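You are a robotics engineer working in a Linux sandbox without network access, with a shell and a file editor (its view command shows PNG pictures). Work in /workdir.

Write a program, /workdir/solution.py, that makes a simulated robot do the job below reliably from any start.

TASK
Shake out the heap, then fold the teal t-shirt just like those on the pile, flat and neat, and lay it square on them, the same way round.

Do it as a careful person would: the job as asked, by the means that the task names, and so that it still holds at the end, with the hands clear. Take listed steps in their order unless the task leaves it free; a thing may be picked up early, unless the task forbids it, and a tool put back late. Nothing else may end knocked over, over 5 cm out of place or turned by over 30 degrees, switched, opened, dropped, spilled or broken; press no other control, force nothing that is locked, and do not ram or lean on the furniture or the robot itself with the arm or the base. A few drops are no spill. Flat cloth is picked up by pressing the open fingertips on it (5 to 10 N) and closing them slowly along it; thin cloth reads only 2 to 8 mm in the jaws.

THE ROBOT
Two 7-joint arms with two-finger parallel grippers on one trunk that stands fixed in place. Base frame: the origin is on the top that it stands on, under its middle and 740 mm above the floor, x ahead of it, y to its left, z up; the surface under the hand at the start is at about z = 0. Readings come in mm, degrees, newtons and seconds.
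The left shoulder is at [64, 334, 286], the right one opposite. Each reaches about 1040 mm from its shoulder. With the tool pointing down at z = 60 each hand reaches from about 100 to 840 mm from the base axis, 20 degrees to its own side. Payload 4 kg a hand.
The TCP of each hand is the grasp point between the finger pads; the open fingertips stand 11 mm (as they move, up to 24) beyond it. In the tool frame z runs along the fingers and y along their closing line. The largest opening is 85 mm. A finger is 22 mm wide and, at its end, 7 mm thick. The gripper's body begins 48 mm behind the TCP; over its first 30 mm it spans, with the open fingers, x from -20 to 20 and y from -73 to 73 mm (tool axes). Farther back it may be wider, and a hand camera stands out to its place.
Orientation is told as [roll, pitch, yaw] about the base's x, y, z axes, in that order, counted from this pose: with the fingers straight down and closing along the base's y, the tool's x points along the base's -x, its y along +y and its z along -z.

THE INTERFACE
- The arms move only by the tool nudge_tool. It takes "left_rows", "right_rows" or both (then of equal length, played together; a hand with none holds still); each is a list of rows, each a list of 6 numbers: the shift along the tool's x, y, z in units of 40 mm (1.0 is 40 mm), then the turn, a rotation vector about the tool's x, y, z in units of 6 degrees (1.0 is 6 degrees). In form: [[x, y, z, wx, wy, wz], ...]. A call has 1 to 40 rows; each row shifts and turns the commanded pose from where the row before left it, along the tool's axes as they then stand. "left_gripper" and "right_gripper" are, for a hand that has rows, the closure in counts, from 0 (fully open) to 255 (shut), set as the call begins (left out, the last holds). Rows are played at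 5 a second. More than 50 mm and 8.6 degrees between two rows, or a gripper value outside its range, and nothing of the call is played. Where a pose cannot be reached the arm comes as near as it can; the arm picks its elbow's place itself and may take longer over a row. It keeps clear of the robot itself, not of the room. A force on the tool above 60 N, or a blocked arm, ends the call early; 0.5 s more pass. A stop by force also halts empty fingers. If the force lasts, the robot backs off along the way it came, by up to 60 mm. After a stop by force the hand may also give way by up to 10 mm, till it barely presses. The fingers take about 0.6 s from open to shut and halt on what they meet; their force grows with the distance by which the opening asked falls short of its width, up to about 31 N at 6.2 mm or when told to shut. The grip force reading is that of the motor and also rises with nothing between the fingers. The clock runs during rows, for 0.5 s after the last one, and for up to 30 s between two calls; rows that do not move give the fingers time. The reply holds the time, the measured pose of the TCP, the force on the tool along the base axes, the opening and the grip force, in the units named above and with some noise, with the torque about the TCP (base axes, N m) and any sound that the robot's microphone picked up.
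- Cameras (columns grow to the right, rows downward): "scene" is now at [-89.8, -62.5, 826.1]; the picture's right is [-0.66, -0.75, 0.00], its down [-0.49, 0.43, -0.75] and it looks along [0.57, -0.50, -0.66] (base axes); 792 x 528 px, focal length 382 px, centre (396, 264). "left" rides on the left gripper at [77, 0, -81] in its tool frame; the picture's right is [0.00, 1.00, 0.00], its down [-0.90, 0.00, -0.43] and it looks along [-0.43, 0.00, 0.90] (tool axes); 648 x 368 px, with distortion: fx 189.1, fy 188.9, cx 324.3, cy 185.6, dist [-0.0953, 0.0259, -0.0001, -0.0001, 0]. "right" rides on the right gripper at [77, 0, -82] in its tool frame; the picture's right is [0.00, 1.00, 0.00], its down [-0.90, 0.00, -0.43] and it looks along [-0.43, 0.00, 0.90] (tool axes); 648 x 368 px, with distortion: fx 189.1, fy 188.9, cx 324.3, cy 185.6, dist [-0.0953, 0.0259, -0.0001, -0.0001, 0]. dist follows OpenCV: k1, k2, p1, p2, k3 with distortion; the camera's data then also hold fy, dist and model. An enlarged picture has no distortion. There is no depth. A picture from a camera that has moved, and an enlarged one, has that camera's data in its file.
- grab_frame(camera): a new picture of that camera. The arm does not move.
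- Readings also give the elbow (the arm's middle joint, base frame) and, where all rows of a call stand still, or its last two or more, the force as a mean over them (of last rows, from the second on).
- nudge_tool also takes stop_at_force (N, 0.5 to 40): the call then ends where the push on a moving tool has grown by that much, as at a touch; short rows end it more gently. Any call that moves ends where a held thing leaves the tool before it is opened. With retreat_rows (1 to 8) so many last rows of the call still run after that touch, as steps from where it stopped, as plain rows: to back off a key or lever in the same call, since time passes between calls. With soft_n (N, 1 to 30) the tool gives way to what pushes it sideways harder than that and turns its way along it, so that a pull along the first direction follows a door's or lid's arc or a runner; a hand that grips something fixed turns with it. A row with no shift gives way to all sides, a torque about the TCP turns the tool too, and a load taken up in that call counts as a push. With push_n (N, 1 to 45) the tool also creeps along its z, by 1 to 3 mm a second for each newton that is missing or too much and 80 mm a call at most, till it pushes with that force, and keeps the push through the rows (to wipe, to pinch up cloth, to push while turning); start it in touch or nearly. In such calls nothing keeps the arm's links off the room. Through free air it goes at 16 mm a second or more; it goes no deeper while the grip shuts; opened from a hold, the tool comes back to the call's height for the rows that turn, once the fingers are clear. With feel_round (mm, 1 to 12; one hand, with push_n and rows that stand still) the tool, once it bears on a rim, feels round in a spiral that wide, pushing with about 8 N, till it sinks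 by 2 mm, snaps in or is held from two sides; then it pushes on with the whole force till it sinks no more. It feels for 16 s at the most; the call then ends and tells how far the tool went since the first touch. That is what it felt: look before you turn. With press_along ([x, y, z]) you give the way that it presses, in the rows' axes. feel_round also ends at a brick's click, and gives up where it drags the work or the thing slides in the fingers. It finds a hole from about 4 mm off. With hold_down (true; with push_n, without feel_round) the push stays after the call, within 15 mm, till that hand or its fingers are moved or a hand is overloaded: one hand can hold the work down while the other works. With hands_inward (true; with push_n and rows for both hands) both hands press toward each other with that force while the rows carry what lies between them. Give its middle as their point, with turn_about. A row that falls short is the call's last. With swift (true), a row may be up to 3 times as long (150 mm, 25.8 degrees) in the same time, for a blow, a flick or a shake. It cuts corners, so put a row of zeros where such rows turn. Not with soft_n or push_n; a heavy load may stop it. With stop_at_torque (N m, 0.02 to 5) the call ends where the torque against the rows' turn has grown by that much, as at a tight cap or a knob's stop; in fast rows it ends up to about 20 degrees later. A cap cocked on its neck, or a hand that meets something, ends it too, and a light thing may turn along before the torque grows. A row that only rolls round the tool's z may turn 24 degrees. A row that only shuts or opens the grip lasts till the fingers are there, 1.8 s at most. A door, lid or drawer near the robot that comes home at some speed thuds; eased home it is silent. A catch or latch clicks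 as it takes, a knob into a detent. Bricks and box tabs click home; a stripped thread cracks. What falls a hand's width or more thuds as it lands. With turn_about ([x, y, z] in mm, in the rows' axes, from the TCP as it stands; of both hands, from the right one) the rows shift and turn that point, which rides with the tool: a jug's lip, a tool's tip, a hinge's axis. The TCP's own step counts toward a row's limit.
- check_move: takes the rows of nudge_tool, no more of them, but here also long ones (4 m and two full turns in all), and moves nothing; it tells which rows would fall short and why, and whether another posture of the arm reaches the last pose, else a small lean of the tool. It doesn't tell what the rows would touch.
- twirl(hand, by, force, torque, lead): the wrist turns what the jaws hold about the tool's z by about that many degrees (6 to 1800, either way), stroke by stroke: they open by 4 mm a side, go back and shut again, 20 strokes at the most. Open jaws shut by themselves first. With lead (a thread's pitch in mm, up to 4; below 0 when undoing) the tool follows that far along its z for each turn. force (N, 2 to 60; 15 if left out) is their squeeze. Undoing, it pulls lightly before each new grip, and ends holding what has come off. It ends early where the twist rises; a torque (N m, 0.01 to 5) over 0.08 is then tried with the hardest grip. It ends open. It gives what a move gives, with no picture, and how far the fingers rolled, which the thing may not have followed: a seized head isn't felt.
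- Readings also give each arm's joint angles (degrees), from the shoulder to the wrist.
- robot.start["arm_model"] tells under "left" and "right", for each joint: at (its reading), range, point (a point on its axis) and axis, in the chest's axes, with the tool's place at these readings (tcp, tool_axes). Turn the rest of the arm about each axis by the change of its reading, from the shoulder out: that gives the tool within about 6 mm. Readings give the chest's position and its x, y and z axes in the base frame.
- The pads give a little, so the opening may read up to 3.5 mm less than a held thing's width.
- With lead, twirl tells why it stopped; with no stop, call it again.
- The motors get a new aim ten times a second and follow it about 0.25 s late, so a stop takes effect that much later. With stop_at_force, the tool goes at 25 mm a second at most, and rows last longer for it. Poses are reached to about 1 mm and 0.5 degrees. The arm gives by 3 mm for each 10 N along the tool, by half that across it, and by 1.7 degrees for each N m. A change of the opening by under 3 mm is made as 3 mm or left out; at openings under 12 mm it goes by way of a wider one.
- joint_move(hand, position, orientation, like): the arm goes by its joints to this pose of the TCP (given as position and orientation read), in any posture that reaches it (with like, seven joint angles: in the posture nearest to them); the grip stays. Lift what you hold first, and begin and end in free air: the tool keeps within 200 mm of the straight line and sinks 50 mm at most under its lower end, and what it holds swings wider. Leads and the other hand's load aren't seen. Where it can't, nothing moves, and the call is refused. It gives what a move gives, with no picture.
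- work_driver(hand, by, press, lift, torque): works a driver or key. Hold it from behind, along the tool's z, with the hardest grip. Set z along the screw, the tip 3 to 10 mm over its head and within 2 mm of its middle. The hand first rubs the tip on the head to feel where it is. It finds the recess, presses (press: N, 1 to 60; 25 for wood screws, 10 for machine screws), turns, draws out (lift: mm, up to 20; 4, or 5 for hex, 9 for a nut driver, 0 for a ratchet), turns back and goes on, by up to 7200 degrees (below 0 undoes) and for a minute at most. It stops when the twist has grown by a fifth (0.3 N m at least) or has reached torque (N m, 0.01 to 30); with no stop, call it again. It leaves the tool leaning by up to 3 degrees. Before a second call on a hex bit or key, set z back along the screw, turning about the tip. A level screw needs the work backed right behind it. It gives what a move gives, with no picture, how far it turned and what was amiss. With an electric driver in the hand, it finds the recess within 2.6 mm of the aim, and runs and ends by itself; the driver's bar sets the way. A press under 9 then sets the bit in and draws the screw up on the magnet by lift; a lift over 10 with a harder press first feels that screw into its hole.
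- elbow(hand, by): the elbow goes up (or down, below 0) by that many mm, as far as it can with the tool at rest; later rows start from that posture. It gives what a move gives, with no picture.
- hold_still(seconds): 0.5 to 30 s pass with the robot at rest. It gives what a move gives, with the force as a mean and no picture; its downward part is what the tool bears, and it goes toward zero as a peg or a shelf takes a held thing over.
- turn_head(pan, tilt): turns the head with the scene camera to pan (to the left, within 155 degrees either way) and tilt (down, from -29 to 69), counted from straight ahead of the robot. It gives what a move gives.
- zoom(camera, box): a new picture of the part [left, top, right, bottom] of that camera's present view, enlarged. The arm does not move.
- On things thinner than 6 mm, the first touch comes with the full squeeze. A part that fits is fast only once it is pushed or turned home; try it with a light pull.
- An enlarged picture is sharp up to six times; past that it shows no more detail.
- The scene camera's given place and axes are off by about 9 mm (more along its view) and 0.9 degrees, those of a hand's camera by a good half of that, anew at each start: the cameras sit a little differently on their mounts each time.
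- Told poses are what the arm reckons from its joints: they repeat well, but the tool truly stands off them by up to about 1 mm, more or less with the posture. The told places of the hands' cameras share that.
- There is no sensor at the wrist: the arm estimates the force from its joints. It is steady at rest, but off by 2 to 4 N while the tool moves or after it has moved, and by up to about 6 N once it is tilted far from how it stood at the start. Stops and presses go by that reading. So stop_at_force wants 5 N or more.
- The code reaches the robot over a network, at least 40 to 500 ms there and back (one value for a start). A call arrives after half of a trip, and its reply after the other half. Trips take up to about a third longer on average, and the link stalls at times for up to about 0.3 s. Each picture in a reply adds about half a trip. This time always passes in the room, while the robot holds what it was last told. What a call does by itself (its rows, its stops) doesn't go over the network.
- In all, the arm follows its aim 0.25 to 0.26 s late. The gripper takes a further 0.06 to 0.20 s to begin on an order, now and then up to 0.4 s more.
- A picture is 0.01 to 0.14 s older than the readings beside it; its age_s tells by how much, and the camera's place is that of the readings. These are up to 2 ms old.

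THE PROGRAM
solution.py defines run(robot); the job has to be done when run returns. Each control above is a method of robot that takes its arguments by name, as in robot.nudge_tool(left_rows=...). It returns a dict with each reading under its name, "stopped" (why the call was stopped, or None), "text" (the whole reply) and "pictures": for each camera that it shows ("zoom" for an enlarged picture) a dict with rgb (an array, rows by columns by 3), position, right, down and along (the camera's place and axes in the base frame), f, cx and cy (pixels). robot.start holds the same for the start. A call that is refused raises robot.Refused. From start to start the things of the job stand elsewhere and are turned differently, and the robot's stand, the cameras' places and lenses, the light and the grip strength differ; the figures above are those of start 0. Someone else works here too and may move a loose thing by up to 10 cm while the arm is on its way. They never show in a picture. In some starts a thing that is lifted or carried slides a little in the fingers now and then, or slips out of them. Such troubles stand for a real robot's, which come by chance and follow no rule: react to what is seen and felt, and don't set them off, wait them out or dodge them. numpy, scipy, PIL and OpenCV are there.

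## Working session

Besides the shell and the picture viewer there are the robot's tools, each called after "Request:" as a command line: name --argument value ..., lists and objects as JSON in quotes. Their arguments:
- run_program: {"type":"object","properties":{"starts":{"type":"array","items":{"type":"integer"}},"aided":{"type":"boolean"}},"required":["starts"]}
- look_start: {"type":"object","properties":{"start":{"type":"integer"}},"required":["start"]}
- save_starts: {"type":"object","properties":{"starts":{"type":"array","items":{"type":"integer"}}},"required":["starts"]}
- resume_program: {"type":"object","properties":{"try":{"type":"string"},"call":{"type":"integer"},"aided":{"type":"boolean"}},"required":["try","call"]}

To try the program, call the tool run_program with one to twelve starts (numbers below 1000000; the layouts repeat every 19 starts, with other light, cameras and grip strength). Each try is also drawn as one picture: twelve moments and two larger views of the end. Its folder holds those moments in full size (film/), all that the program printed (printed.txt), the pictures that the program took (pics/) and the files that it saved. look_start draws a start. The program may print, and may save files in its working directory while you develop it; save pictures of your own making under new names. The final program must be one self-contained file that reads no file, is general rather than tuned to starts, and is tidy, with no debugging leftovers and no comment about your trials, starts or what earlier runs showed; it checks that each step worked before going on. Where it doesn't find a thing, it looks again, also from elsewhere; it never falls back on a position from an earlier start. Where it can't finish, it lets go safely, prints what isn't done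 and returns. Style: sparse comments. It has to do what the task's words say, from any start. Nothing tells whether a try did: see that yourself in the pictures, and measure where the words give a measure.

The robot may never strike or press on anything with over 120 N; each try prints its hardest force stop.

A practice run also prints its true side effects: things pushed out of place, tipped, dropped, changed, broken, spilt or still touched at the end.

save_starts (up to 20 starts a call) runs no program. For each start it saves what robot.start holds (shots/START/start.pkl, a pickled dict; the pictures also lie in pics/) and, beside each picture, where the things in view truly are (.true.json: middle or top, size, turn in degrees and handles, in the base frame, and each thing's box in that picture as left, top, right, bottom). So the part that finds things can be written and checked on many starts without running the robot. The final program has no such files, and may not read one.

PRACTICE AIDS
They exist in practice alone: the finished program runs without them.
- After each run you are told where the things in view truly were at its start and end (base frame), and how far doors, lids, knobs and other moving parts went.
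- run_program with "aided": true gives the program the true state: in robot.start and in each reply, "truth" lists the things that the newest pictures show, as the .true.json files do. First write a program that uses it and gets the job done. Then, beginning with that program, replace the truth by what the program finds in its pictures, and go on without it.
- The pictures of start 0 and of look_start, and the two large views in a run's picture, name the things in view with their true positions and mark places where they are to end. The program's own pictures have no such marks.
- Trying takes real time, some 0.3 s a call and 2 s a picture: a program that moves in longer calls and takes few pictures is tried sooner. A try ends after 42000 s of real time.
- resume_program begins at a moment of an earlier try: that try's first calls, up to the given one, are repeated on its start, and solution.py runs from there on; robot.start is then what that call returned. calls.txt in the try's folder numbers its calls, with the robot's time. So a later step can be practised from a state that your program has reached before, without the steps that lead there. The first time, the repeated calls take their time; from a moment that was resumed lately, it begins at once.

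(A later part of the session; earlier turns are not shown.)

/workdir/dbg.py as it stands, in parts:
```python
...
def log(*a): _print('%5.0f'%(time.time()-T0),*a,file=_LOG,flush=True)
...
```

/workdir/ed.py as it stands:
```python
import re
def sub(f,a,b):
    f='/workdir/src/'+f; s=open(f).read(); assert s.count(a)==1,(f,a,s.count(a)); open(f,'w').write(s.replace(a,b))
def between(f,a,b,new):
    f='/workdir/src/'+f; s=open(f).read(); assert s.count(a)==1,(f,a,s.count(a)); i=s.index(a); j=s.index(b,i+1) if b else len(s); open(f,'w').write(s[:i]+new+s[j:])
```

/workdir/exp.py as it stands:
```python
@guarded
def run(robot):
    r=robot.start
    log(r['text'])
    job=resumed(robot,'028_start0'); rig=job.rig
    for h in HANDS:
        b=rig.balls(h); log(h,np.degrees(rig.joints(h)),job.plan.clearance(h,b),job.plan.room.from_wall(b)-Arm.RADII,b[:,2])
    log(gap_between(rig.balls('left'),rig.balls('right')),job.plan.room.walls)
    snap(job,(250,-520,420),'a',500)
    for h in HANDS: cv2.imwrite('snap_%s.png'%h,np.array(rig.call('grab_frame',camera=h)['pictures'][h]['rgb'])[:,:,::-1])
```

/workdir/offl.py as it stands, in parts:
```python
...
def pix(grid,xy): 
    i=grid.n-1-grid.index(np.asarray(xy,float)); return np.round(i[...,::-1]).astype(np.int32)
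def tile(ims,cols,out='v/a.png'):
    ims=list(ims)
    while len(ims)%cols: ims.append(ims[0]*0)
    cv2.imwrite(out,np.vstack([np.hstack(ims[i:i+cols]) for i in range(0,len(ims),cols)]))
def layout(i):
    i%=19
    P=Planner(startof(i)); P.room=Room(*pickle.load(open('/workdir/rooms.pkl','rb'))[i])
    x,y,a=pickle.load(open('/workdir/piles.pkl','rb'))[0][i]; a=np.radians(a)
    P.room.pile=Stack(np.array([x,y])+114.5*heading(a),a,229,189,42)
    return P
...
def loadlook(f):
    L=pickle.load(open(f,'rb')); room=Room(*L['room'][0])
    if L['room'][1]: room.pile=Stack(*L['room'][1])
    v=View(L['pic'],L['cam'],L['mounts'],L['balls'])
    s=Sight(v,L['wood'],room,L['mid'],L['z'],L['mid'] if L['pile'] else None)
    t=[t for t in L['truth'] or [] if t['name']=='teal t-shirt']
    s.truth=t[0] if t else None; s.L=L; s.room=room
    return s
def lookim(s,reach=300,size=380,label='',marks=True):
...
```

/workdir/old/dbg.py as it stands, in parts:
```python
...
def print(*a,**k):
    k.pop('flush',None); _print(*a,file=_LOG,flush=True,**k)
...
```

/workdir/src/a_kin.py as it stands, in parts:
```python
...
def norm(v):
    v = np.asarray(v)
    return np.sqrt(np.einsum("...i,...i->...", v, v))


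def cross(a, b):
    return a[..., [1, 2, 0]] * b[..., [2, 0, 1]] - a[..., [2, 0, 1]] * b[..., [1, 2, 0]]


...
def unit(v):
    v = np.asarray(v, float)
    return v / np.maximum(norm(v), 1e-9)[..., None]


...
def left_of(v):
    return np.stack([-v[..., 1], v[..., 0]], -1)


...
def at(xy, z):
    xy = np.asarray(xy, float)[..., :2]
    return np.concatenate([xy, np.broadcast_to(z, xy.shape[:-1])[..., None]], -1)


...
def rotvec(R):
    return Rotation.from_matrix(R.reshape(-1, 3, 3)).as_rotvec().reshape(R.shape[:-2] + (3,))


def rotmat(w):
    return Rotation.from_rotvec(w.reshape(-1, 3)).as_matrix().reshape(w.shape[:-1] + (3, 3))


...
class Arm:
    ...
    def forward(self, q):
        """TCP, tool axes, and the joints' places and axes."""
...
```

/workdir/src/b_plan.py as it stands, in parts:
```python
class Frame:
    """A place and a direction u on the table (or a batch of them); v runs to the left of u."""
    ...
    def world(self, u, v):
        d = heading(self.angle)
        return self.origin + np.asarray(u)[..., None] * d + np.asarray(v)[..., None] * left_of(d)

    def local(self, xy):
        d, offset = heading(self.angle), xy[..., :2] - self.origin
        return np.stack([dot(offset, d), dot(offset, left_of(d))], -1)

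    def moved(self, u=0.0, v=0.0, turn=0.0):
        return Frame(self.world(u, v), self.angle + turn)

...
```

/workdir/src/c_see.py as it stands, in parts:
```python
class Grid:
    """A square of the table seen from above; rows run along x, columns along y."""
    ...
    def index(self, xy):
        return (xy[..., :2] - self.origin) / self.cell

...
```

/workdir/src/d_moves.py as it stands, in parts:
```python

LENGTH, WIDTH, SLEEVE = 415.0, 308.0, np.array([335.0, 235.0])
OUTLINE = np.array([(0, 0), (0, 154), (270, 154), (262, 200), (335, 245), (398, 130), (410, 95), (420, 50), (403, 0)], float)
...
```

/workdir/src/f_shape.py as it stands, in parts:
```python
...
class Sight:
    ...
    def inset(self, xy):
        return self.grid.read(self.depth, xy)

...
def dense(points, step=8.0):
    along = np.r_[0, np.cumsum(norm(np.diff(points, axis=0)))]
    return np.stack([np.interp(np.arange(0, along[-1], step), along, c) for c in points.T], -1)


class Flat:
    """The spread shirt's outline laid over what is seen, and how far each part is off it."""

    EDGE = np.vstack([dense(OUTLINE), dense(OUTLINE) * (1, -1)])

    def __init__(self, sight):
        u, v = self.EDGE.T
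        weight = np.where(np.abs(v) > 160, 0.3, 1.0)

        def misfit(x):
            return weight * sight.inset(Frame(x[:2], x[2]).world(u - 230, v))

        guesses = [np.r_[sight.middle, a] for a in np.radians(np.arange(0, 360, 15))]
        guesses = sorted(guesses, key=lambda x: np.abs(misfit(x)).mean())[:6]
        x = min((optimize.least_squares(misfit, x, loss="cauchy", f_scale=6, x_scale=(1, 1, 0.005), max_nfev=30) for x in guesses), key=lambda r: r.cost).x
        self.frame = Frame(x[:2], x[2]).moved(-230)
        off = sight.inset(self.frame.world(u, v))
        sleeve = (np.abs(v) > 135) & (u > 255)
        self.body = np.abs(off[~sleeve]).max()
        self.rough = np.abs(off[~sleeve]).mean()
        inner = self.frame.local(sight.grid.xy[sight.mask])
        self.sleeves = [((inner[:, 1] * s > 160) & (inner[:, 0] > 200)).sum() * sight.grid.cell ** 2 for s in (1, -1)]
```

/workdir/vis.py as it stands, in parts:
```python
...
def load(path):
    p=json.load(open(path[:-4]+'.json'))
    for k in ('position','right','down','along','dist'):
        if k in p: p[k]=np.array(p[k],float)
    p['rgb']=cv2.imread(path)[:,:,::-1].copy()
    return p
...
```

```bash
cd /workdir && cat > t1.py <<'EOF'
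from offl import *
D=[]
for st in (4,9,12):
    L=pickle.load(open(f'runs/008_start{st}/log.pkl','rb')); P=layout(st)
    for a,b in zip(L,L[1:]):
        if b[0]!='rows' or b[2]['stopped']: continue
        for h in b[1]:
            q0,q1=np.radians(a[2][h+'_joint angles']),np.radians(b[2][h+'_joint angles']); A=P.arms[h]
            if norm(np.array(b[2][h+'_position'])-b[1][h][0])<5: D.append((A,q0,q1))
print(len(D))
def follow(A,q,q1,n,W=np.ones(7),k=0,home=None):
    (p0,p1),(R0,R1)=A.forward(np.stack([q,q1]))[:2]
    w=rotvec(R0.T@R1)
    for t in list(np.arange(1,n+1)/n)+[1,1]:
        p=p0+t*(p1-p0); R=R0@rotmat(t*w)
        here,frame,joints,axes=A.forward(q)
        e=np.r_[(p-here)/400,rotvec(R@frame.T)]
        J=np.concatenate([cross(axes,here-joints)/400,axes],-1).T
        Ji=W[:,None]*J.T@np.linalg.inv(J*W@J.T+1e-5*np.eye(6))
        q=q+Ji@e
        if k: q=q+(np.eye(7)-Ji@J)@(home-q)*k
    return q
def err(n=None,**o):
    E=[]
    for A,q0,q1 in D:
        m=n or int(max(norm(np.diff(A.forward(np.stack([q0,q1]))[0],axis=0))[0]/60,2))
        q=follow(A,q0,q1,m,**o); E.append(norm(A.forward(q)[2][3]-A.forward(q1)[2][3]))
    return np.percentile(E,[50,75,90,100]).round(1)
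print('60mm',err()); print('fine',err(30))
for k in (0.003,0.01): print(k,err(30,k=k,home=np.radians([0,30,0,90,0,60,0])))
EOF
python3 t1.py
```

```text
78
60mm [  2.5  19.1  51.1 378.1]
fine [  1.2   3.5  42.8 441.7]
0.003 [  2.8  15.3  32.9 456. ]
0.01 [  8.5  41.   72.8 478.9]
```

```bash
cd /workdir && python3 - <<'EOF'
from ed import *
between('f_shape.py','class Flat:',None,'''class Pattern:
    """The spread shirt's outline, laid where it agrees best with what is seen (u from the hem to the collar)."""

    CURVE = np.vstack([OUTLINE, OUTLINE[-2::-1] * (1, -1)])
    EDGE = dense(CURVE, 6.0)
    INWARD = -left_of(unit(np.gradient(EDGE, axis=0)))

    def __init__(self, sight):
        self.sight, grid = sight, Grid(sight.middle, 440, 6.0)
        depth = sight.inset(grid.xy)
        rim = np.stack(np.gradient(depth, grid.cell), -1) * np.exp(-0.5 * (depth / 7) ** 2)[..., None]
        image, small, found = np.dstack([rim, depth > 0]).astype(np.float32), Grid((0, 0), 300, 6.0), []
        for angle in np.radians(np.arange(0, 360, 4)):
            frame, kernel = Frame((0, 0), angle).moved(-230), np.zeros((small.n, small.n, 3), np.float32)
            cells = small.index(frame.world(*self.EDGE.T)).round().astype(np.int32)
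            kernel[..., 2] = 0.04 * cv2.fillPoly(np.zeros((small.n, small.n), np.uint8), [cells[:, ::-1].copy()], 1)
            np.add.at(kernel, (*cells.T, slice(2)), Frame((0, 0), angle).world(*self.INWARD.T))
            score = cv2.matchTemplate(image, kernel, cv2.TM_CCORR)
            i = np.unravel_index(score.argmax(), score.shape)
            found.append((score[i], np.r_[grid.xy[i] + 300, angle]))
        fit = optimize.least_squares(lambda x: sight.inset(Frame(x[:2], x[2]).moved(-230).world(*self.EDGE.T)), max(found, key=lambda f: f[0])[1],
                                     loss="arctan", f_scale=9, x_scale=(1, 1, 0.005), max_nfev=30)
        self.frame, self.off = Frame(fit.x[:2], fit.x[2]).moved(-230), fit.fun
        self.match = (np.abs(self.off) < 9).mean()
        inner = self.frame.local(sight.grid.xy[sight.mask][::5]).astype(np.float32)
        self.stray = np.mean([cv2.pointPolygonTest(self.CURVE.astype(np.float32), tuple(p.tolist()), True) < -12 for p in inner[::4]])
''')
EOF
cat > t1.py <<'EOF'
from offl import *
import sys
ims=[]
fs=[f for d in sys.argv[1:] for f in sorted(glob.glob(d+'/look*.pkl'))[4:]]
for f in fs:
    s=loadlook(f); t=time.time(); p=Pattern(s); dt=time.time()-t
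    im,g=lookim(s,size=230,reach=320,label='%s:%s m%.0f s%.0f'%(f.split('start')[1].split('/')[0],f[-6:-4],100*p.match,100*p.stray))
    cv2.polylines(im,[pix(g,p.frame.world(*Pattern.CURVE.T))],True,(0,255,0),1); ims.append(im[:229,:229])
print(dt)
tile(ims,8)
EOF
python3 t1.py runs/028_start{0,1,2,3,4,5,7,8,10,12,14,15}
```

```text
0.27303314208984375
```

View /workdir/v/a.png

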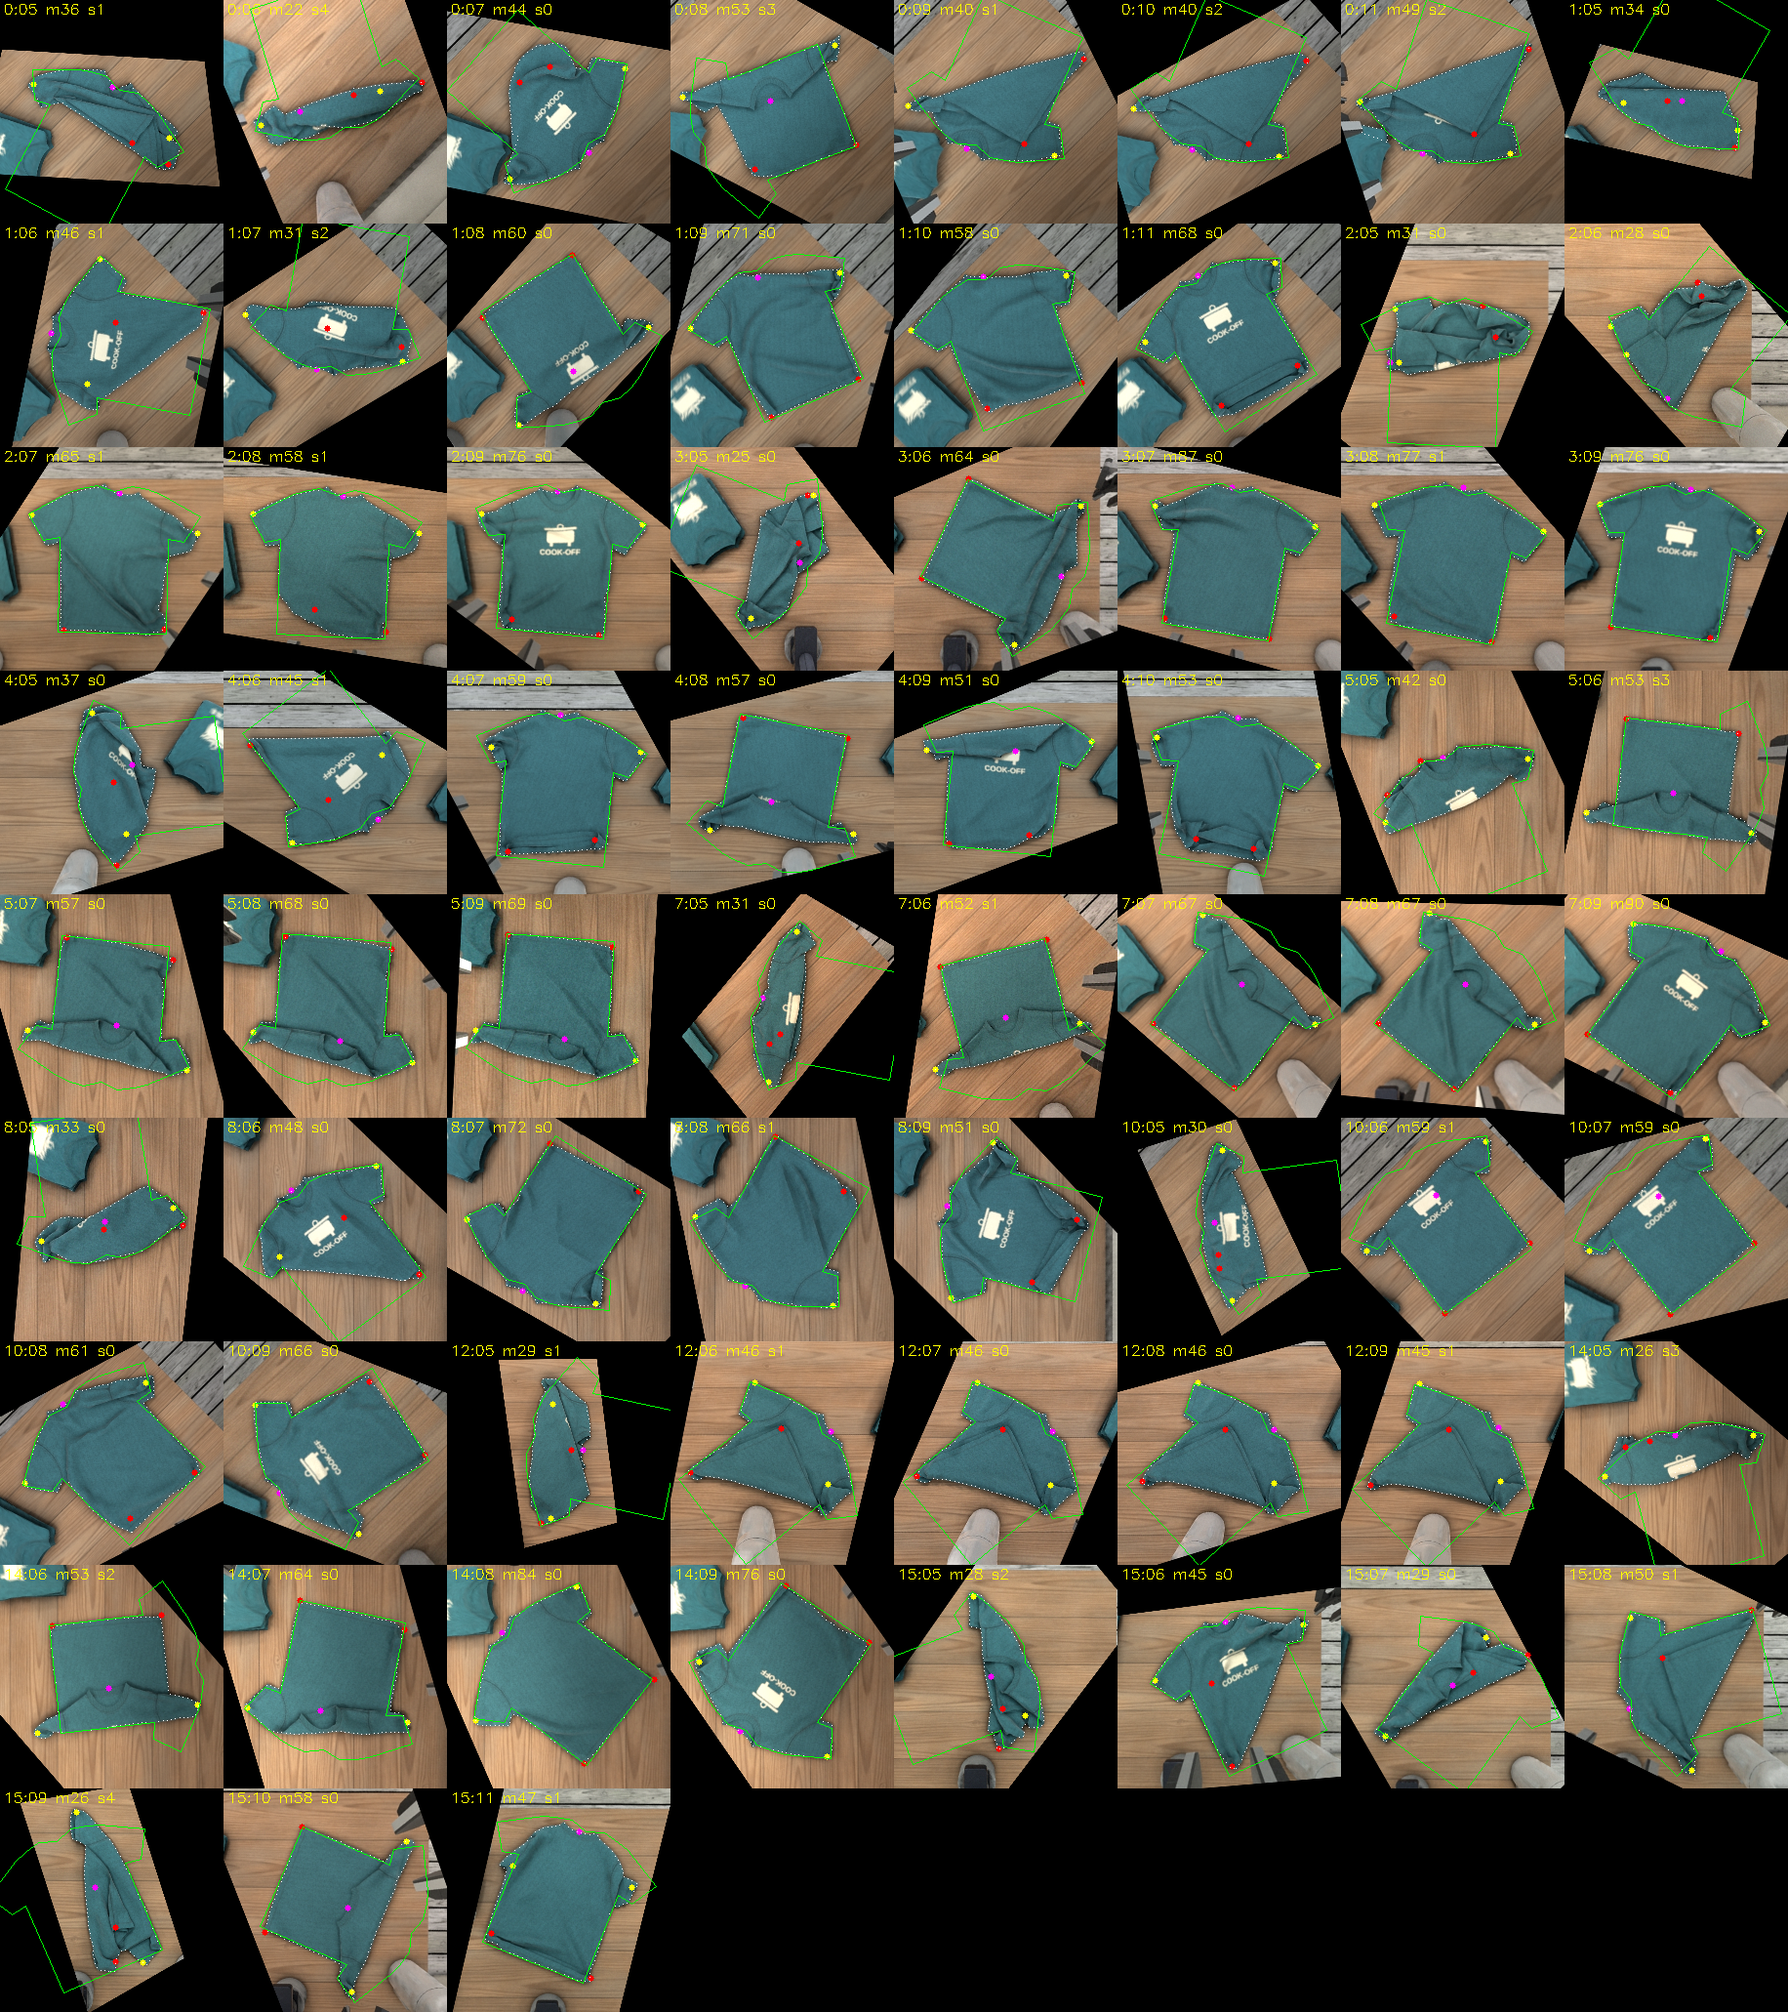

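```bash
cd /workdir && cat > t2.py <<'EOF'
from offl import *
im=np.zeros((1000,700,3),'u1')
def px(uv): return np.round(np.stack([uv[...,1]*2+60,940-uv[...,0]*2],-1)).astype(np.int32)
for u in range(0,451,50): cv2.line(im,tuple(px(np.array([u,0])).tolist()),tuple(px(np.array([u,300])).tolist()),(50,50,50))
for v in range(0,301,50): cv2.line(im,tuple(px(np.array([0,v])).tolist()),tuple(px(np.array([450,v])).tolist()),(50,50,50))
cols=[(0,0,255),(0,255,255),(255,0,255),(255,255,0),(255,128,0),(128,128,255)]
for f,c in zip(('3/look08','3/look09','14/look08','7/look09','14/look09'),cols):
    s=loadlook('runs/028_start'+f+'.pkl'); p=Pattern(s); o=p.frame.local(s.outline); o[:,1]=abs(o[:,1])
    cv2.polylines(im,[px(o)],False,c,1)
    print(p.frame.local(np.array(s.truth['own_corners']+[s.truth['neck']])).round().tolist(), s.area)
cv2.polylines(im,[px(OUTLINE)],False,(0,255,0),2)
cv2.imwrite('v/a.png',im)
EOF
python3 t2.py
```

```text
[[7.0, -152.0], [23.0, 136.0], [323.0, 252.0], [344.0, -234.0], [421.0, 16.0]] 144836.0
[[-3.0, 155.0], [9.0, -133.0], [330.0, -223.0], [338.0, 235.0], [419.0, -14.0]] 145844.0
[[-3.0, -157.0], [9.0, 153.0], [329.0, 246.0], [333.0, -231.0], [421.0, 1.0]] 143704.0
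[[1.0, 155.0], [10.0, -136.0], [334.0, -228.0], [330.0, 240.0], [420.0, -5.0]] 141024.0
[[-2.0, 148.0], [-1.0, -140.0], [318.0, -219.0], [336.0, 234.0], [417.0, -12.0]] 140724.0
```

View /workdir/v/a.png

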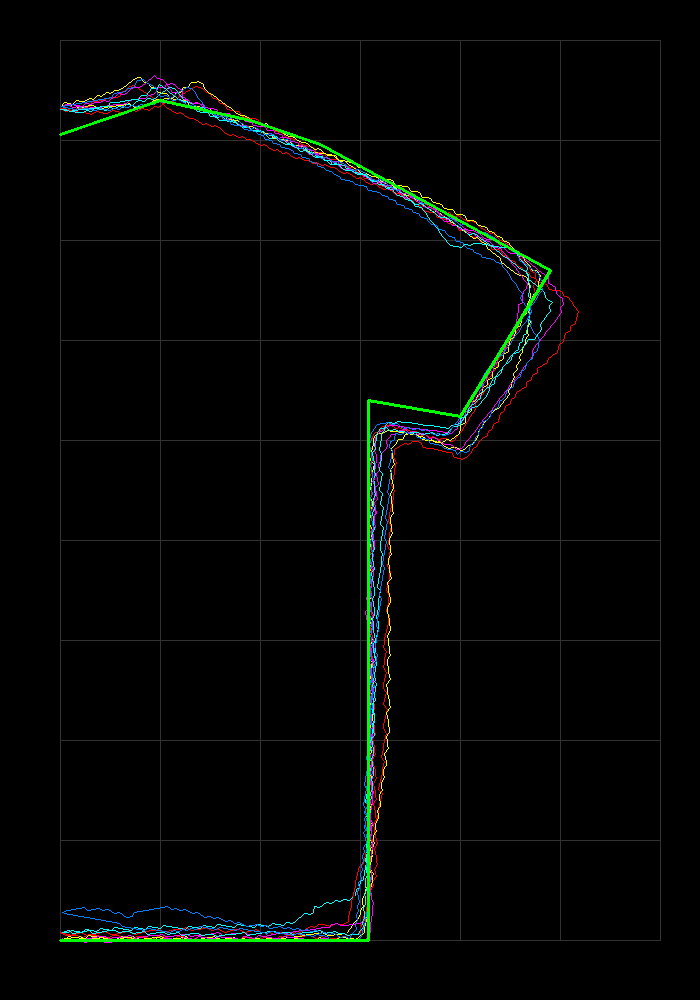

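```bash
cd /workdir && python3 - <<'EOF'
from ed import *
between('d_moves.py','LENGTH, WIDTH, SLEEVE','PAIRS =','''LENGTH, WIDTH, SLEEVE = 420.0, 314.0, np.array([320.0, 249.0])
OUTLINE = np.array([(0, 0), (0, 156), (253, 160), (245, 201), SLEEVE, (378, 150), (402, 100), (424, 50), (415, 20), (414, 0)], float)
''')
sub('f_shape.py',"0.04 * cv2.fillPoly","W0 * cv2.fillPoly")
EOF
cat > t2.py <<'EOF'
from offl import *
fs=[f for d in sorted(glob.glob('runs/028*')+glob.glob('runs/026*')) for f in sorted(glob.glob(d+'/look*.pkl'))[4:]]
S=[(f,loadlook(f)) for f in fs]; S=[(f,s) for f,s in S if s.area>80000]
for W0 in (0.04,0.15,0.4):
    bad=[]
    for f,s in S:
        p=Pattern(s); C=p.frame.local(np.array(s.truth['own_corners']+[s.truth['neck']]))
        hem=norm(np.abs(C[:2])-(0,150)).min(); sl=norm(np.abs(C[2:4])-(333,235)).min(); nk=norm(C[4]-(418,0))
        if np.sort([hem,sl,nk])[1]>70: bad.append((f[5:-4],round(100*p.match)))
    print(W0,len(S),bad)
EOF
python3 t2.py
```

```text
Traceback (most recent call last):
  File "/workdir/t2.py", line 7, in <module>
    p=Pattern(s); C=p.frame.local(np.array(s.truth['own_corners']+[s.truth['neck']]))
  File "/workdir/src/f_shape.py", line 115, in __init__
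    kernel[..., 2] = W0 * cv2.fillPoly(np.zeros((small.n, small.n), np.uint8), [cells[:, ::-1].copy()], 1)
                     ^^
NameError: name 'W0' is not defined
```

```bash
cd /workdir && sed -i 's/^    bad=\[\]/    bad=[]; import offl; offl.W0=W0/' t2.py && python3 t2.py
```

```text
0.04 64 [('026_start4/look08', 32), ('026_start4/look09', 31)]
0.15 64 [('026_start4/look08', 29), ('026_start4/look09', 29)]
0.4 64 [('026_start4/look08', 29), ('026_start4/look09', 25)]
```

```bash
cd /workdir && sed -i 's/W0 \* cv2.fillPoly/0.15 * cv2.fillPoly/' src/f_shape.py && for r in 017 020 021 022 023 024 025; do echo "== $r"; ls runs/${r}_start48 | tr '\n' ' '; ls runs/${r}_start48/pics | tr '\n' ' ' | cut -c1-200; echo; done; tail -45 runs/025_start48/solution.py; cat runs/025_start48/printed.txt | cut -c1-200 | tail -20
```

```text
== 017
calls.txt film film.png log.txt pics printed.txt solution.py 164_scene.json 164_scene.png 165_zoom.json 165_zoom.png 176_scene.json 176_scene.png 177_zoom.json 177_zoom.png 

== 020
calls.txt film film.png log.txt pics printed.txt solution.py 185_scene.json 185_scene.png 186_zoom.json 186_zoom.png 

== 021
calls.txt film film.png log.txt pics printed.txt solution.py 194_scene.json 194_scene.png 195_zoom.json 195_zoom.png 202_scene.json 202_scene.png 203_zoom.json 203_zoom.png 

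== 022
calls.txt film film.png log.txt pics printed.txt solution.py 194_scene.json 194_scene.png 195_zoom.json 195_zoom.png 201_scene.json 201_scene.png 202_zoom.json 202_zoom.png 

== 023
calls.txt film film.png log.txt pics printed.txt solution.py 198_scene.json 198_scene.png 199_zoom.json 199_zoom.png 206_scene.json 206_scene.png 207_zoom.json 207_zoom.png 

== 024
calls.txt film film.png log.txt pics printed.txt solution.py 195_scene.json 195_scene.png 196_zoom.json 196_zoom.png 202_scene.json 202_scene.png 203_zoom.json 203_zoom.png 

== 025
calls.txt film film.png log.txt pics printed.txt solution.py 184_scene.json 184_scene.png 185_zoom.json 185_zoom.png 

    for h in hands:
        p,R=g.told[h]; P[h]=(p+np.outer(np.arange(1,n+1)*0.5,UP),np.tile(R,(n,1,1)))
    g.play(P,jaws=jaws)
ANY=dict(turn=(-150,150),lean=(-85,85),roll=(-60,60))
_model=None
def resumed(robot):
    if 'arm_model' not in robot.start:
        print('start keys',list(robot.start))
        r=robot.hold_still(seconds=0.5)
        s=pickle.load(open('/workdir/shots/0/start.pkl','rb'))
        robot.start=dict(r,arm_model=s['arm_model'])
def park(g,L=(420,400,400),R=(420,-560,400)):
    for h,p in (('right',R),('left',L)):
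        reach(g,h,[Key(p,turn=(-180,180),lean=(-30,30)),Key(np.array(p)-[0,0,20])])
F=dict(turn=(-30,30),lean=(-85,85),roll=(-60,60))
def room_of(i): return Room(*pickle.load(open('/workdir/rooms.pkl','rb'))[i%19])
def variant():
    import os
    for i in range(100):
        try: os.close(os.open('/tmp/claim_%d'%i,os.O_CREAT|os.O_EXCL)); print('variant',i); return i
        except FileExistsError: pass
def pinch(g,pts,yaws,jaws=40,z=0,above=110):
    for h in pts: reach(g,h,[Key(at(pts[h],above),turn=yaws[h],lean=(-40,40)),Key(at(pts[h],z))],jaws=jaws)
    g.glide({h:(at(pts[h],z),None) for h in pts}); shut(g,list(pts))
def letgo(g,hands,jaws=40,d=(0,0,110)):
    shut(g,hands,jaws); g.glide({h:(g.tip(h)+d,None) for h in hands})
def arc(a,b,hf=0.85,n=6,zend=10):
    a,b=np.array(a,float),np.array(b,float); r=norm(b-a)/2
    return [at(a+(b-a)*(1-np.cos(t))/2,hf*r*np.sin(t)+zend*t/np.pi) for t in np.linspace(0,np.pi,n+1)[1:]]
def run(robot):
    resumed(robot); V=variant()
    g=Rig(robot); d=Dbg(g); g.plan.room=room_of(10)
    u=heading(np.radians(-2))
    A={'left':np.array([618.,-104]),'right':np.array([604.,-226])}
    B={'left':np.array([245.,-88]),'right':np.array([238.,-212])}
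    reach(g,'right',[Key(at(A['right'],110),turn=86,lean=(0,3)),Key(at(A['right'],0))],jaws=40)
    reach(g,'left',[Key(at(A['left'],110),turn=86,lean=(30,40)),Key(at(A['left'],0))],jaws=40)
    g.glide({h:(at(A[h],0),None) for h in HANDS}); shut(g,HANDS); d.say('shut')
    T=dict(turn=(-1,1),roll=(-14,14))
    K={h:[Key(q,**T) for q in arc(A[h],B[h],hf=0.75,zend=18)] for h in HANDS}
    carry(g,K,speed=180); d.say('over')
    letgo(g,HANDS,25,at(-u*15,100))
    park(g,R=(520,-500,400))
    p=d.shot(); d.zoom(p,[330,-150,0],170); print([t for t in d.truth if 'teal' in t['name']])
    g.call('hold_still',seconds=1); d.say('still','right')
```

```bash
cd /workdir && wc -l src/*.py dbg.py exp.py && cat mk.sh && cat src/a_kin.py
```

```text
  189 src/a_kin.py
  349 src/b_plan.py
  208 src/c_see.py
  237 src/d_moves.py
  176 src/e_rig.py
  125 src/f_shape.py
  157 src/g_job.py
   80 dbg.py
   10 exp.py
 1531 total
#!/bin/bash
cd /workdir; rm -f /tmp/claim_* v/a.png; cat src/[a-y]_*.py dbg.py exp.py > solution.py; python3 -m py_compile solution.py; date
import math

import cv2
import numpy as np
from scipy import ndimage, optimize
from scipy.spatial.transform import Rotation

HANDS = ("left", "right")
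OTHER = {"left": "right", "right": "left"}
UP = np.array([0.0, 0.0, 1.0])
TOOL_DOWN = np.diag([-1.0, 1.0, -1.0])
POST = np.array([[0.0, 0.0, 0.0], [-160.0, 0.0, 760.0]])
HEAD = np.array([-160.0, 0.0, 830.0])
POST_FOOT = np.array([[-65.0, 0.0], [50.0, 0.0]])


class Failed(Exception):
    pass


def norm(v):
    v = np.asarray(v)
    return np.sqrt(np.einsum("...i,...i->...", v, v))


def cross(a, b):
    return a[..., [1, 2, 0]] * b[..., [2, 0, 1]] - a[..., [2, 0, 1]] * b[..., [1, 2, 0]]


def dot(a, b):
    return (a * b).sum(-1)


def excess(value, scale):
    return (np.maximum(value, 0) / scale) ** 2


def unit(v):
    v = np.asarray(v, float)
    return v / np.maximum(norm(v), 1e-9)[..., None]


def heading(a):
    return np.stack([np.cos(a), np.sin(a)], -1)


def bearing(v):
    return np.arctan2(v[..., 1], v[..., 0])


def left_of(v):
    return np.stack([-v[..., 1], v[..., 0]], -1)


def wrap(a):
    return (a + np.pi) % (2 * np.pi) - np.pi


def at(xy, z):
    xy = np.asarray(xy, float)[..., :2]
    return np.concatenate([xy, np.broadcast_to(z, xy.shape[:-1])[..., None]], -1)


def spin(axis, a):
    a = np.asarray(a, float)
    i, j = (axis + 1) % 3, (axis + 2) % 3
    R = np.zeros(a.shape + (3, 3))
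    R[..., axis, axis] = 1
    R[..., i, i] = R[..., j, j] = np.cos(a)
    R[..., j, i] = np.sin(a)
    R[..., i, j] = -R[..., j, i]
    return R


def attitude(a):
    """Tool axes from (yaw, lean about the closing line, lean across it)."""
    a = np.asarray(a, float)
    return spin(2, a[..., 0]) @ spin(1, a[..., 1]) @ spin(0, a[..., 2]) @ TOOL_DOWN


def attitude_of(R):
    M = R @ TOOL_DOWN
    a = np.array([math.atan2(M[1, 0], M[0, 0]), -math.asin(np.clip(M[2, 0], -1, 1)), math.atan2(M[2, 1], M[2, 2])])
    return a


def rotvec(R):
    return Rotation.from_matrix(R.reshape(-1, 3, 3)).as_rotvec().reshape(R.shape[:-2] + (3,))


def rotmat(w):
    return Rotation.from_rotvec(w.reshape(-1, 3)).as_matrix().reshape(w.shape[:-1] + (3, 3))


def segment_distance(p, a, b):
    p, b = p - a, b - a
    t = np.clip(np.einsum("...i,...i->...", p, b) / np.maximum(dot(b, b), 1e-9), 0, 1)
    return norm(p - t[..., None] * b)


class Arm:
    """Kinematics of one arm; every method takes batches."""

    LINK_BALLS = [(1, 3, 0.3, 55), (1, 3, 0.55, 50), (1, 3, 0.8, 55), (1, 3, 1.0, 72),
                  (3, 5, 0.35, 50), (3, 5, 0.7, 50), (3, 5, 1.0, 66)]
    TOOL_BALLS = [(0, 0, -230, 48), (0, 0, -165, 48), (55, 0, -160, 35), (0, 0, -105, 42), (77, 25, -88, 22),
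                  (77, -25, -88, 22), (0, 42, -62, 24), (0, -42, -62, 24), (0, 0, -25, 20)]
    RADII = np.array([b[3] for b in LINK_BALLS + TOOL_BALLS], np.float32)

    def __init__(self, model, chest):
        R, t, points, axes = np.eye(3), np.zeros(3), [], []
        for p, a, q in zip(np.array(model["point"]) + chest, unit(model["axis"]), np.radians(model["at"])):
            points.append(R @ p + t)
            axes.append(R @ a)
            back = rotmat(-q * a)
            t, R = t + R @ (p - back @ p), R @ back
        self.points = np.array(points)
        self.axis = np.abs(axes).argmax(1)
        self.sign = np.sign(np.array(axes)[range(7), self.axis])
        self.tcp = R @ (np.array(model["tcp"]) + chest) + t
        self.axes = np.round(R @ np.array(model["tool_axes"]).T)
        self.low, self.high = np.radians(model["range"]).T
        self.shoulder = np.r_[self.points[0, :2], self.points[1, 2]]
        self.upper, self.fore = np.diff(self.points[[1, 3, 5], 2])
        self.hand = self.tcp[2] - self.points[5, 2]

    def forward(self, q):
        """TCP, tool axes, and the joints' places and axes."""
        steps = np.diff(np.vstack([self.points, self.tcp]), axis=0)
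        cos, sin = np.cos(q)[..., None], np.sin(self.sign * q)[..., None]
        frame = [np.broadcast_to(e, q.shape[:-1] + (3,)) for e in np.eye(3)]
        p = np.broadcast_to(self.points[0], q.shape[:-1] + (3,))
        joints, axes = [], []
        for k, axis in enumerate(self.axis):
            joints.append(p)
            axes.append(frame[axis] * self.sign[k])
            i, j, c, s = (axis + 1) % 3, (axis + 2) % 3, cos[..., k, :], sin[..., k, :]
            frame[i], frame[j] = c * frame[i] + s * frame[j], c * frame[j] - s * frame[i]
            p = p + sum(e * step for e, step in zip(frame, steps[k]) if abs(step) > 0.3)
        return p, np.stack(frame, -1) @ self.axes, np.stack(joints, -2), np.stack(axes, -2)

    def inverse(self, p, R, twist, flip=False, rounds=3):
        """Joint angles for a pose, with the third joint at twist, and by how much they miss it."""
        goal = p - self.hand * R[..., 2] - self.shoulder
        twist = np.broadcast_to(twist, goal.shape[:-1])
        aim = goal
        for _ in range(rounds):
            bend = np.arccos(np.clip((norm(aim) ** 2 - self.upper ** 2 - self.fore ** 2) / (2 * self.upper * self.fore), -1, 1))
            a, b = self.fore * np.sin(bend) * np.cos(twist), self.fore * np.sin(bend) * np.sin(twist)
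            r = np.sqrt(np.maximum(aim[..., 0] ** 2 + aim[..., 1] ** 2 - b * b, 0))
            lift = np.arctan2(r, aim[..., 2]) - np.arctan2(a, self.upper + self.fore * np.cos(bend))
            turn = wrap(bearing(aim) - np.arctan2(b, r))
            fore = spin(2, turn) @ spin(1, lift) @ spin(2, twist) @ spin(1, bend)
            M = np.swapaxes(fore, -1, -2) @ R @ self.axes.T
            side = np.where((M[..., 0, 2] < 0) != flip, -1.0, 1.0)
            q = np.stack([turn, lift, twist, bend, np.arctan2(side * M[..., 1, 2], side * M[..., 0, 2]),
                          side * np.arccos(np.clip(M[..., 2, 2], -1, 1)),
                          np.arctan2(side * M[..., 2, 1], -side * M[..., 2, 0])], -1) * self.sign
            miss = p - self.forward(q)[0]
            aim = aim + miss
        return q, norm(miss)

    def follow(self, q, p, R):
        """The joints' way along poses (..., n, 3): the robot takes the least joint motion."""
        way = []
        for k in range(p.shape[-2]):
            here, frame, joints, axes = self.forward(q)
            turn = 0.5 * cross(np.swapaxes(frame, -1, -2), np.swapaxes(R[..., k, :, :], -1, -2)).sum(-2)
            e = np.concatenate([(p[..., k, :] - here) / 400, turn], -1)
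            J = np.concatenate([cross(axes, here[..., None, :] - joints) / 400, axes], -1)
            step = J @ np.linalg.solve(np.swapaxes(J, -1, -2) @ J + 5e-4 * np.eye(6), e[..., None])
            q = q + np.clip(step[..., 0], -0.5, 0.5)
            way.append(q)
        way = np.stack(way, -2)
        return way, norm(self.forward(way)[0] - p)

    def balls(self, q):
        p, R, joints, _ = self.forward(q)
        links = [joints[..., a, :] * (1 - t) + joints[..., b, :] * t for a, b, t, _ in self.LINK_BALLS]
        tool = p[..., None, :] + np.array(self.TOOL_BALLS, float)[:, :3] @ np.swapaxes(R, -1, -2)
        return np.concatenate([np.stack(links, -2), tool], -2).astype(np.float32)

    def slack(self, q):
        return np.degrees(np.minimum(q - self.low, self.high - q).min(-1))


def gap_between(a, b, radii_a=Arm.RADII, radii_b=Arm.RADII):
    square = dot(a, a)[..., :, None] + dot(b, b)[..., None, :] - 2 * a @ np.swapaxes(b, -1, -2)
    return (np.sqrt(np.abs(square)) - radii_a[:, None] - radii_b).min((-1, -2))
```

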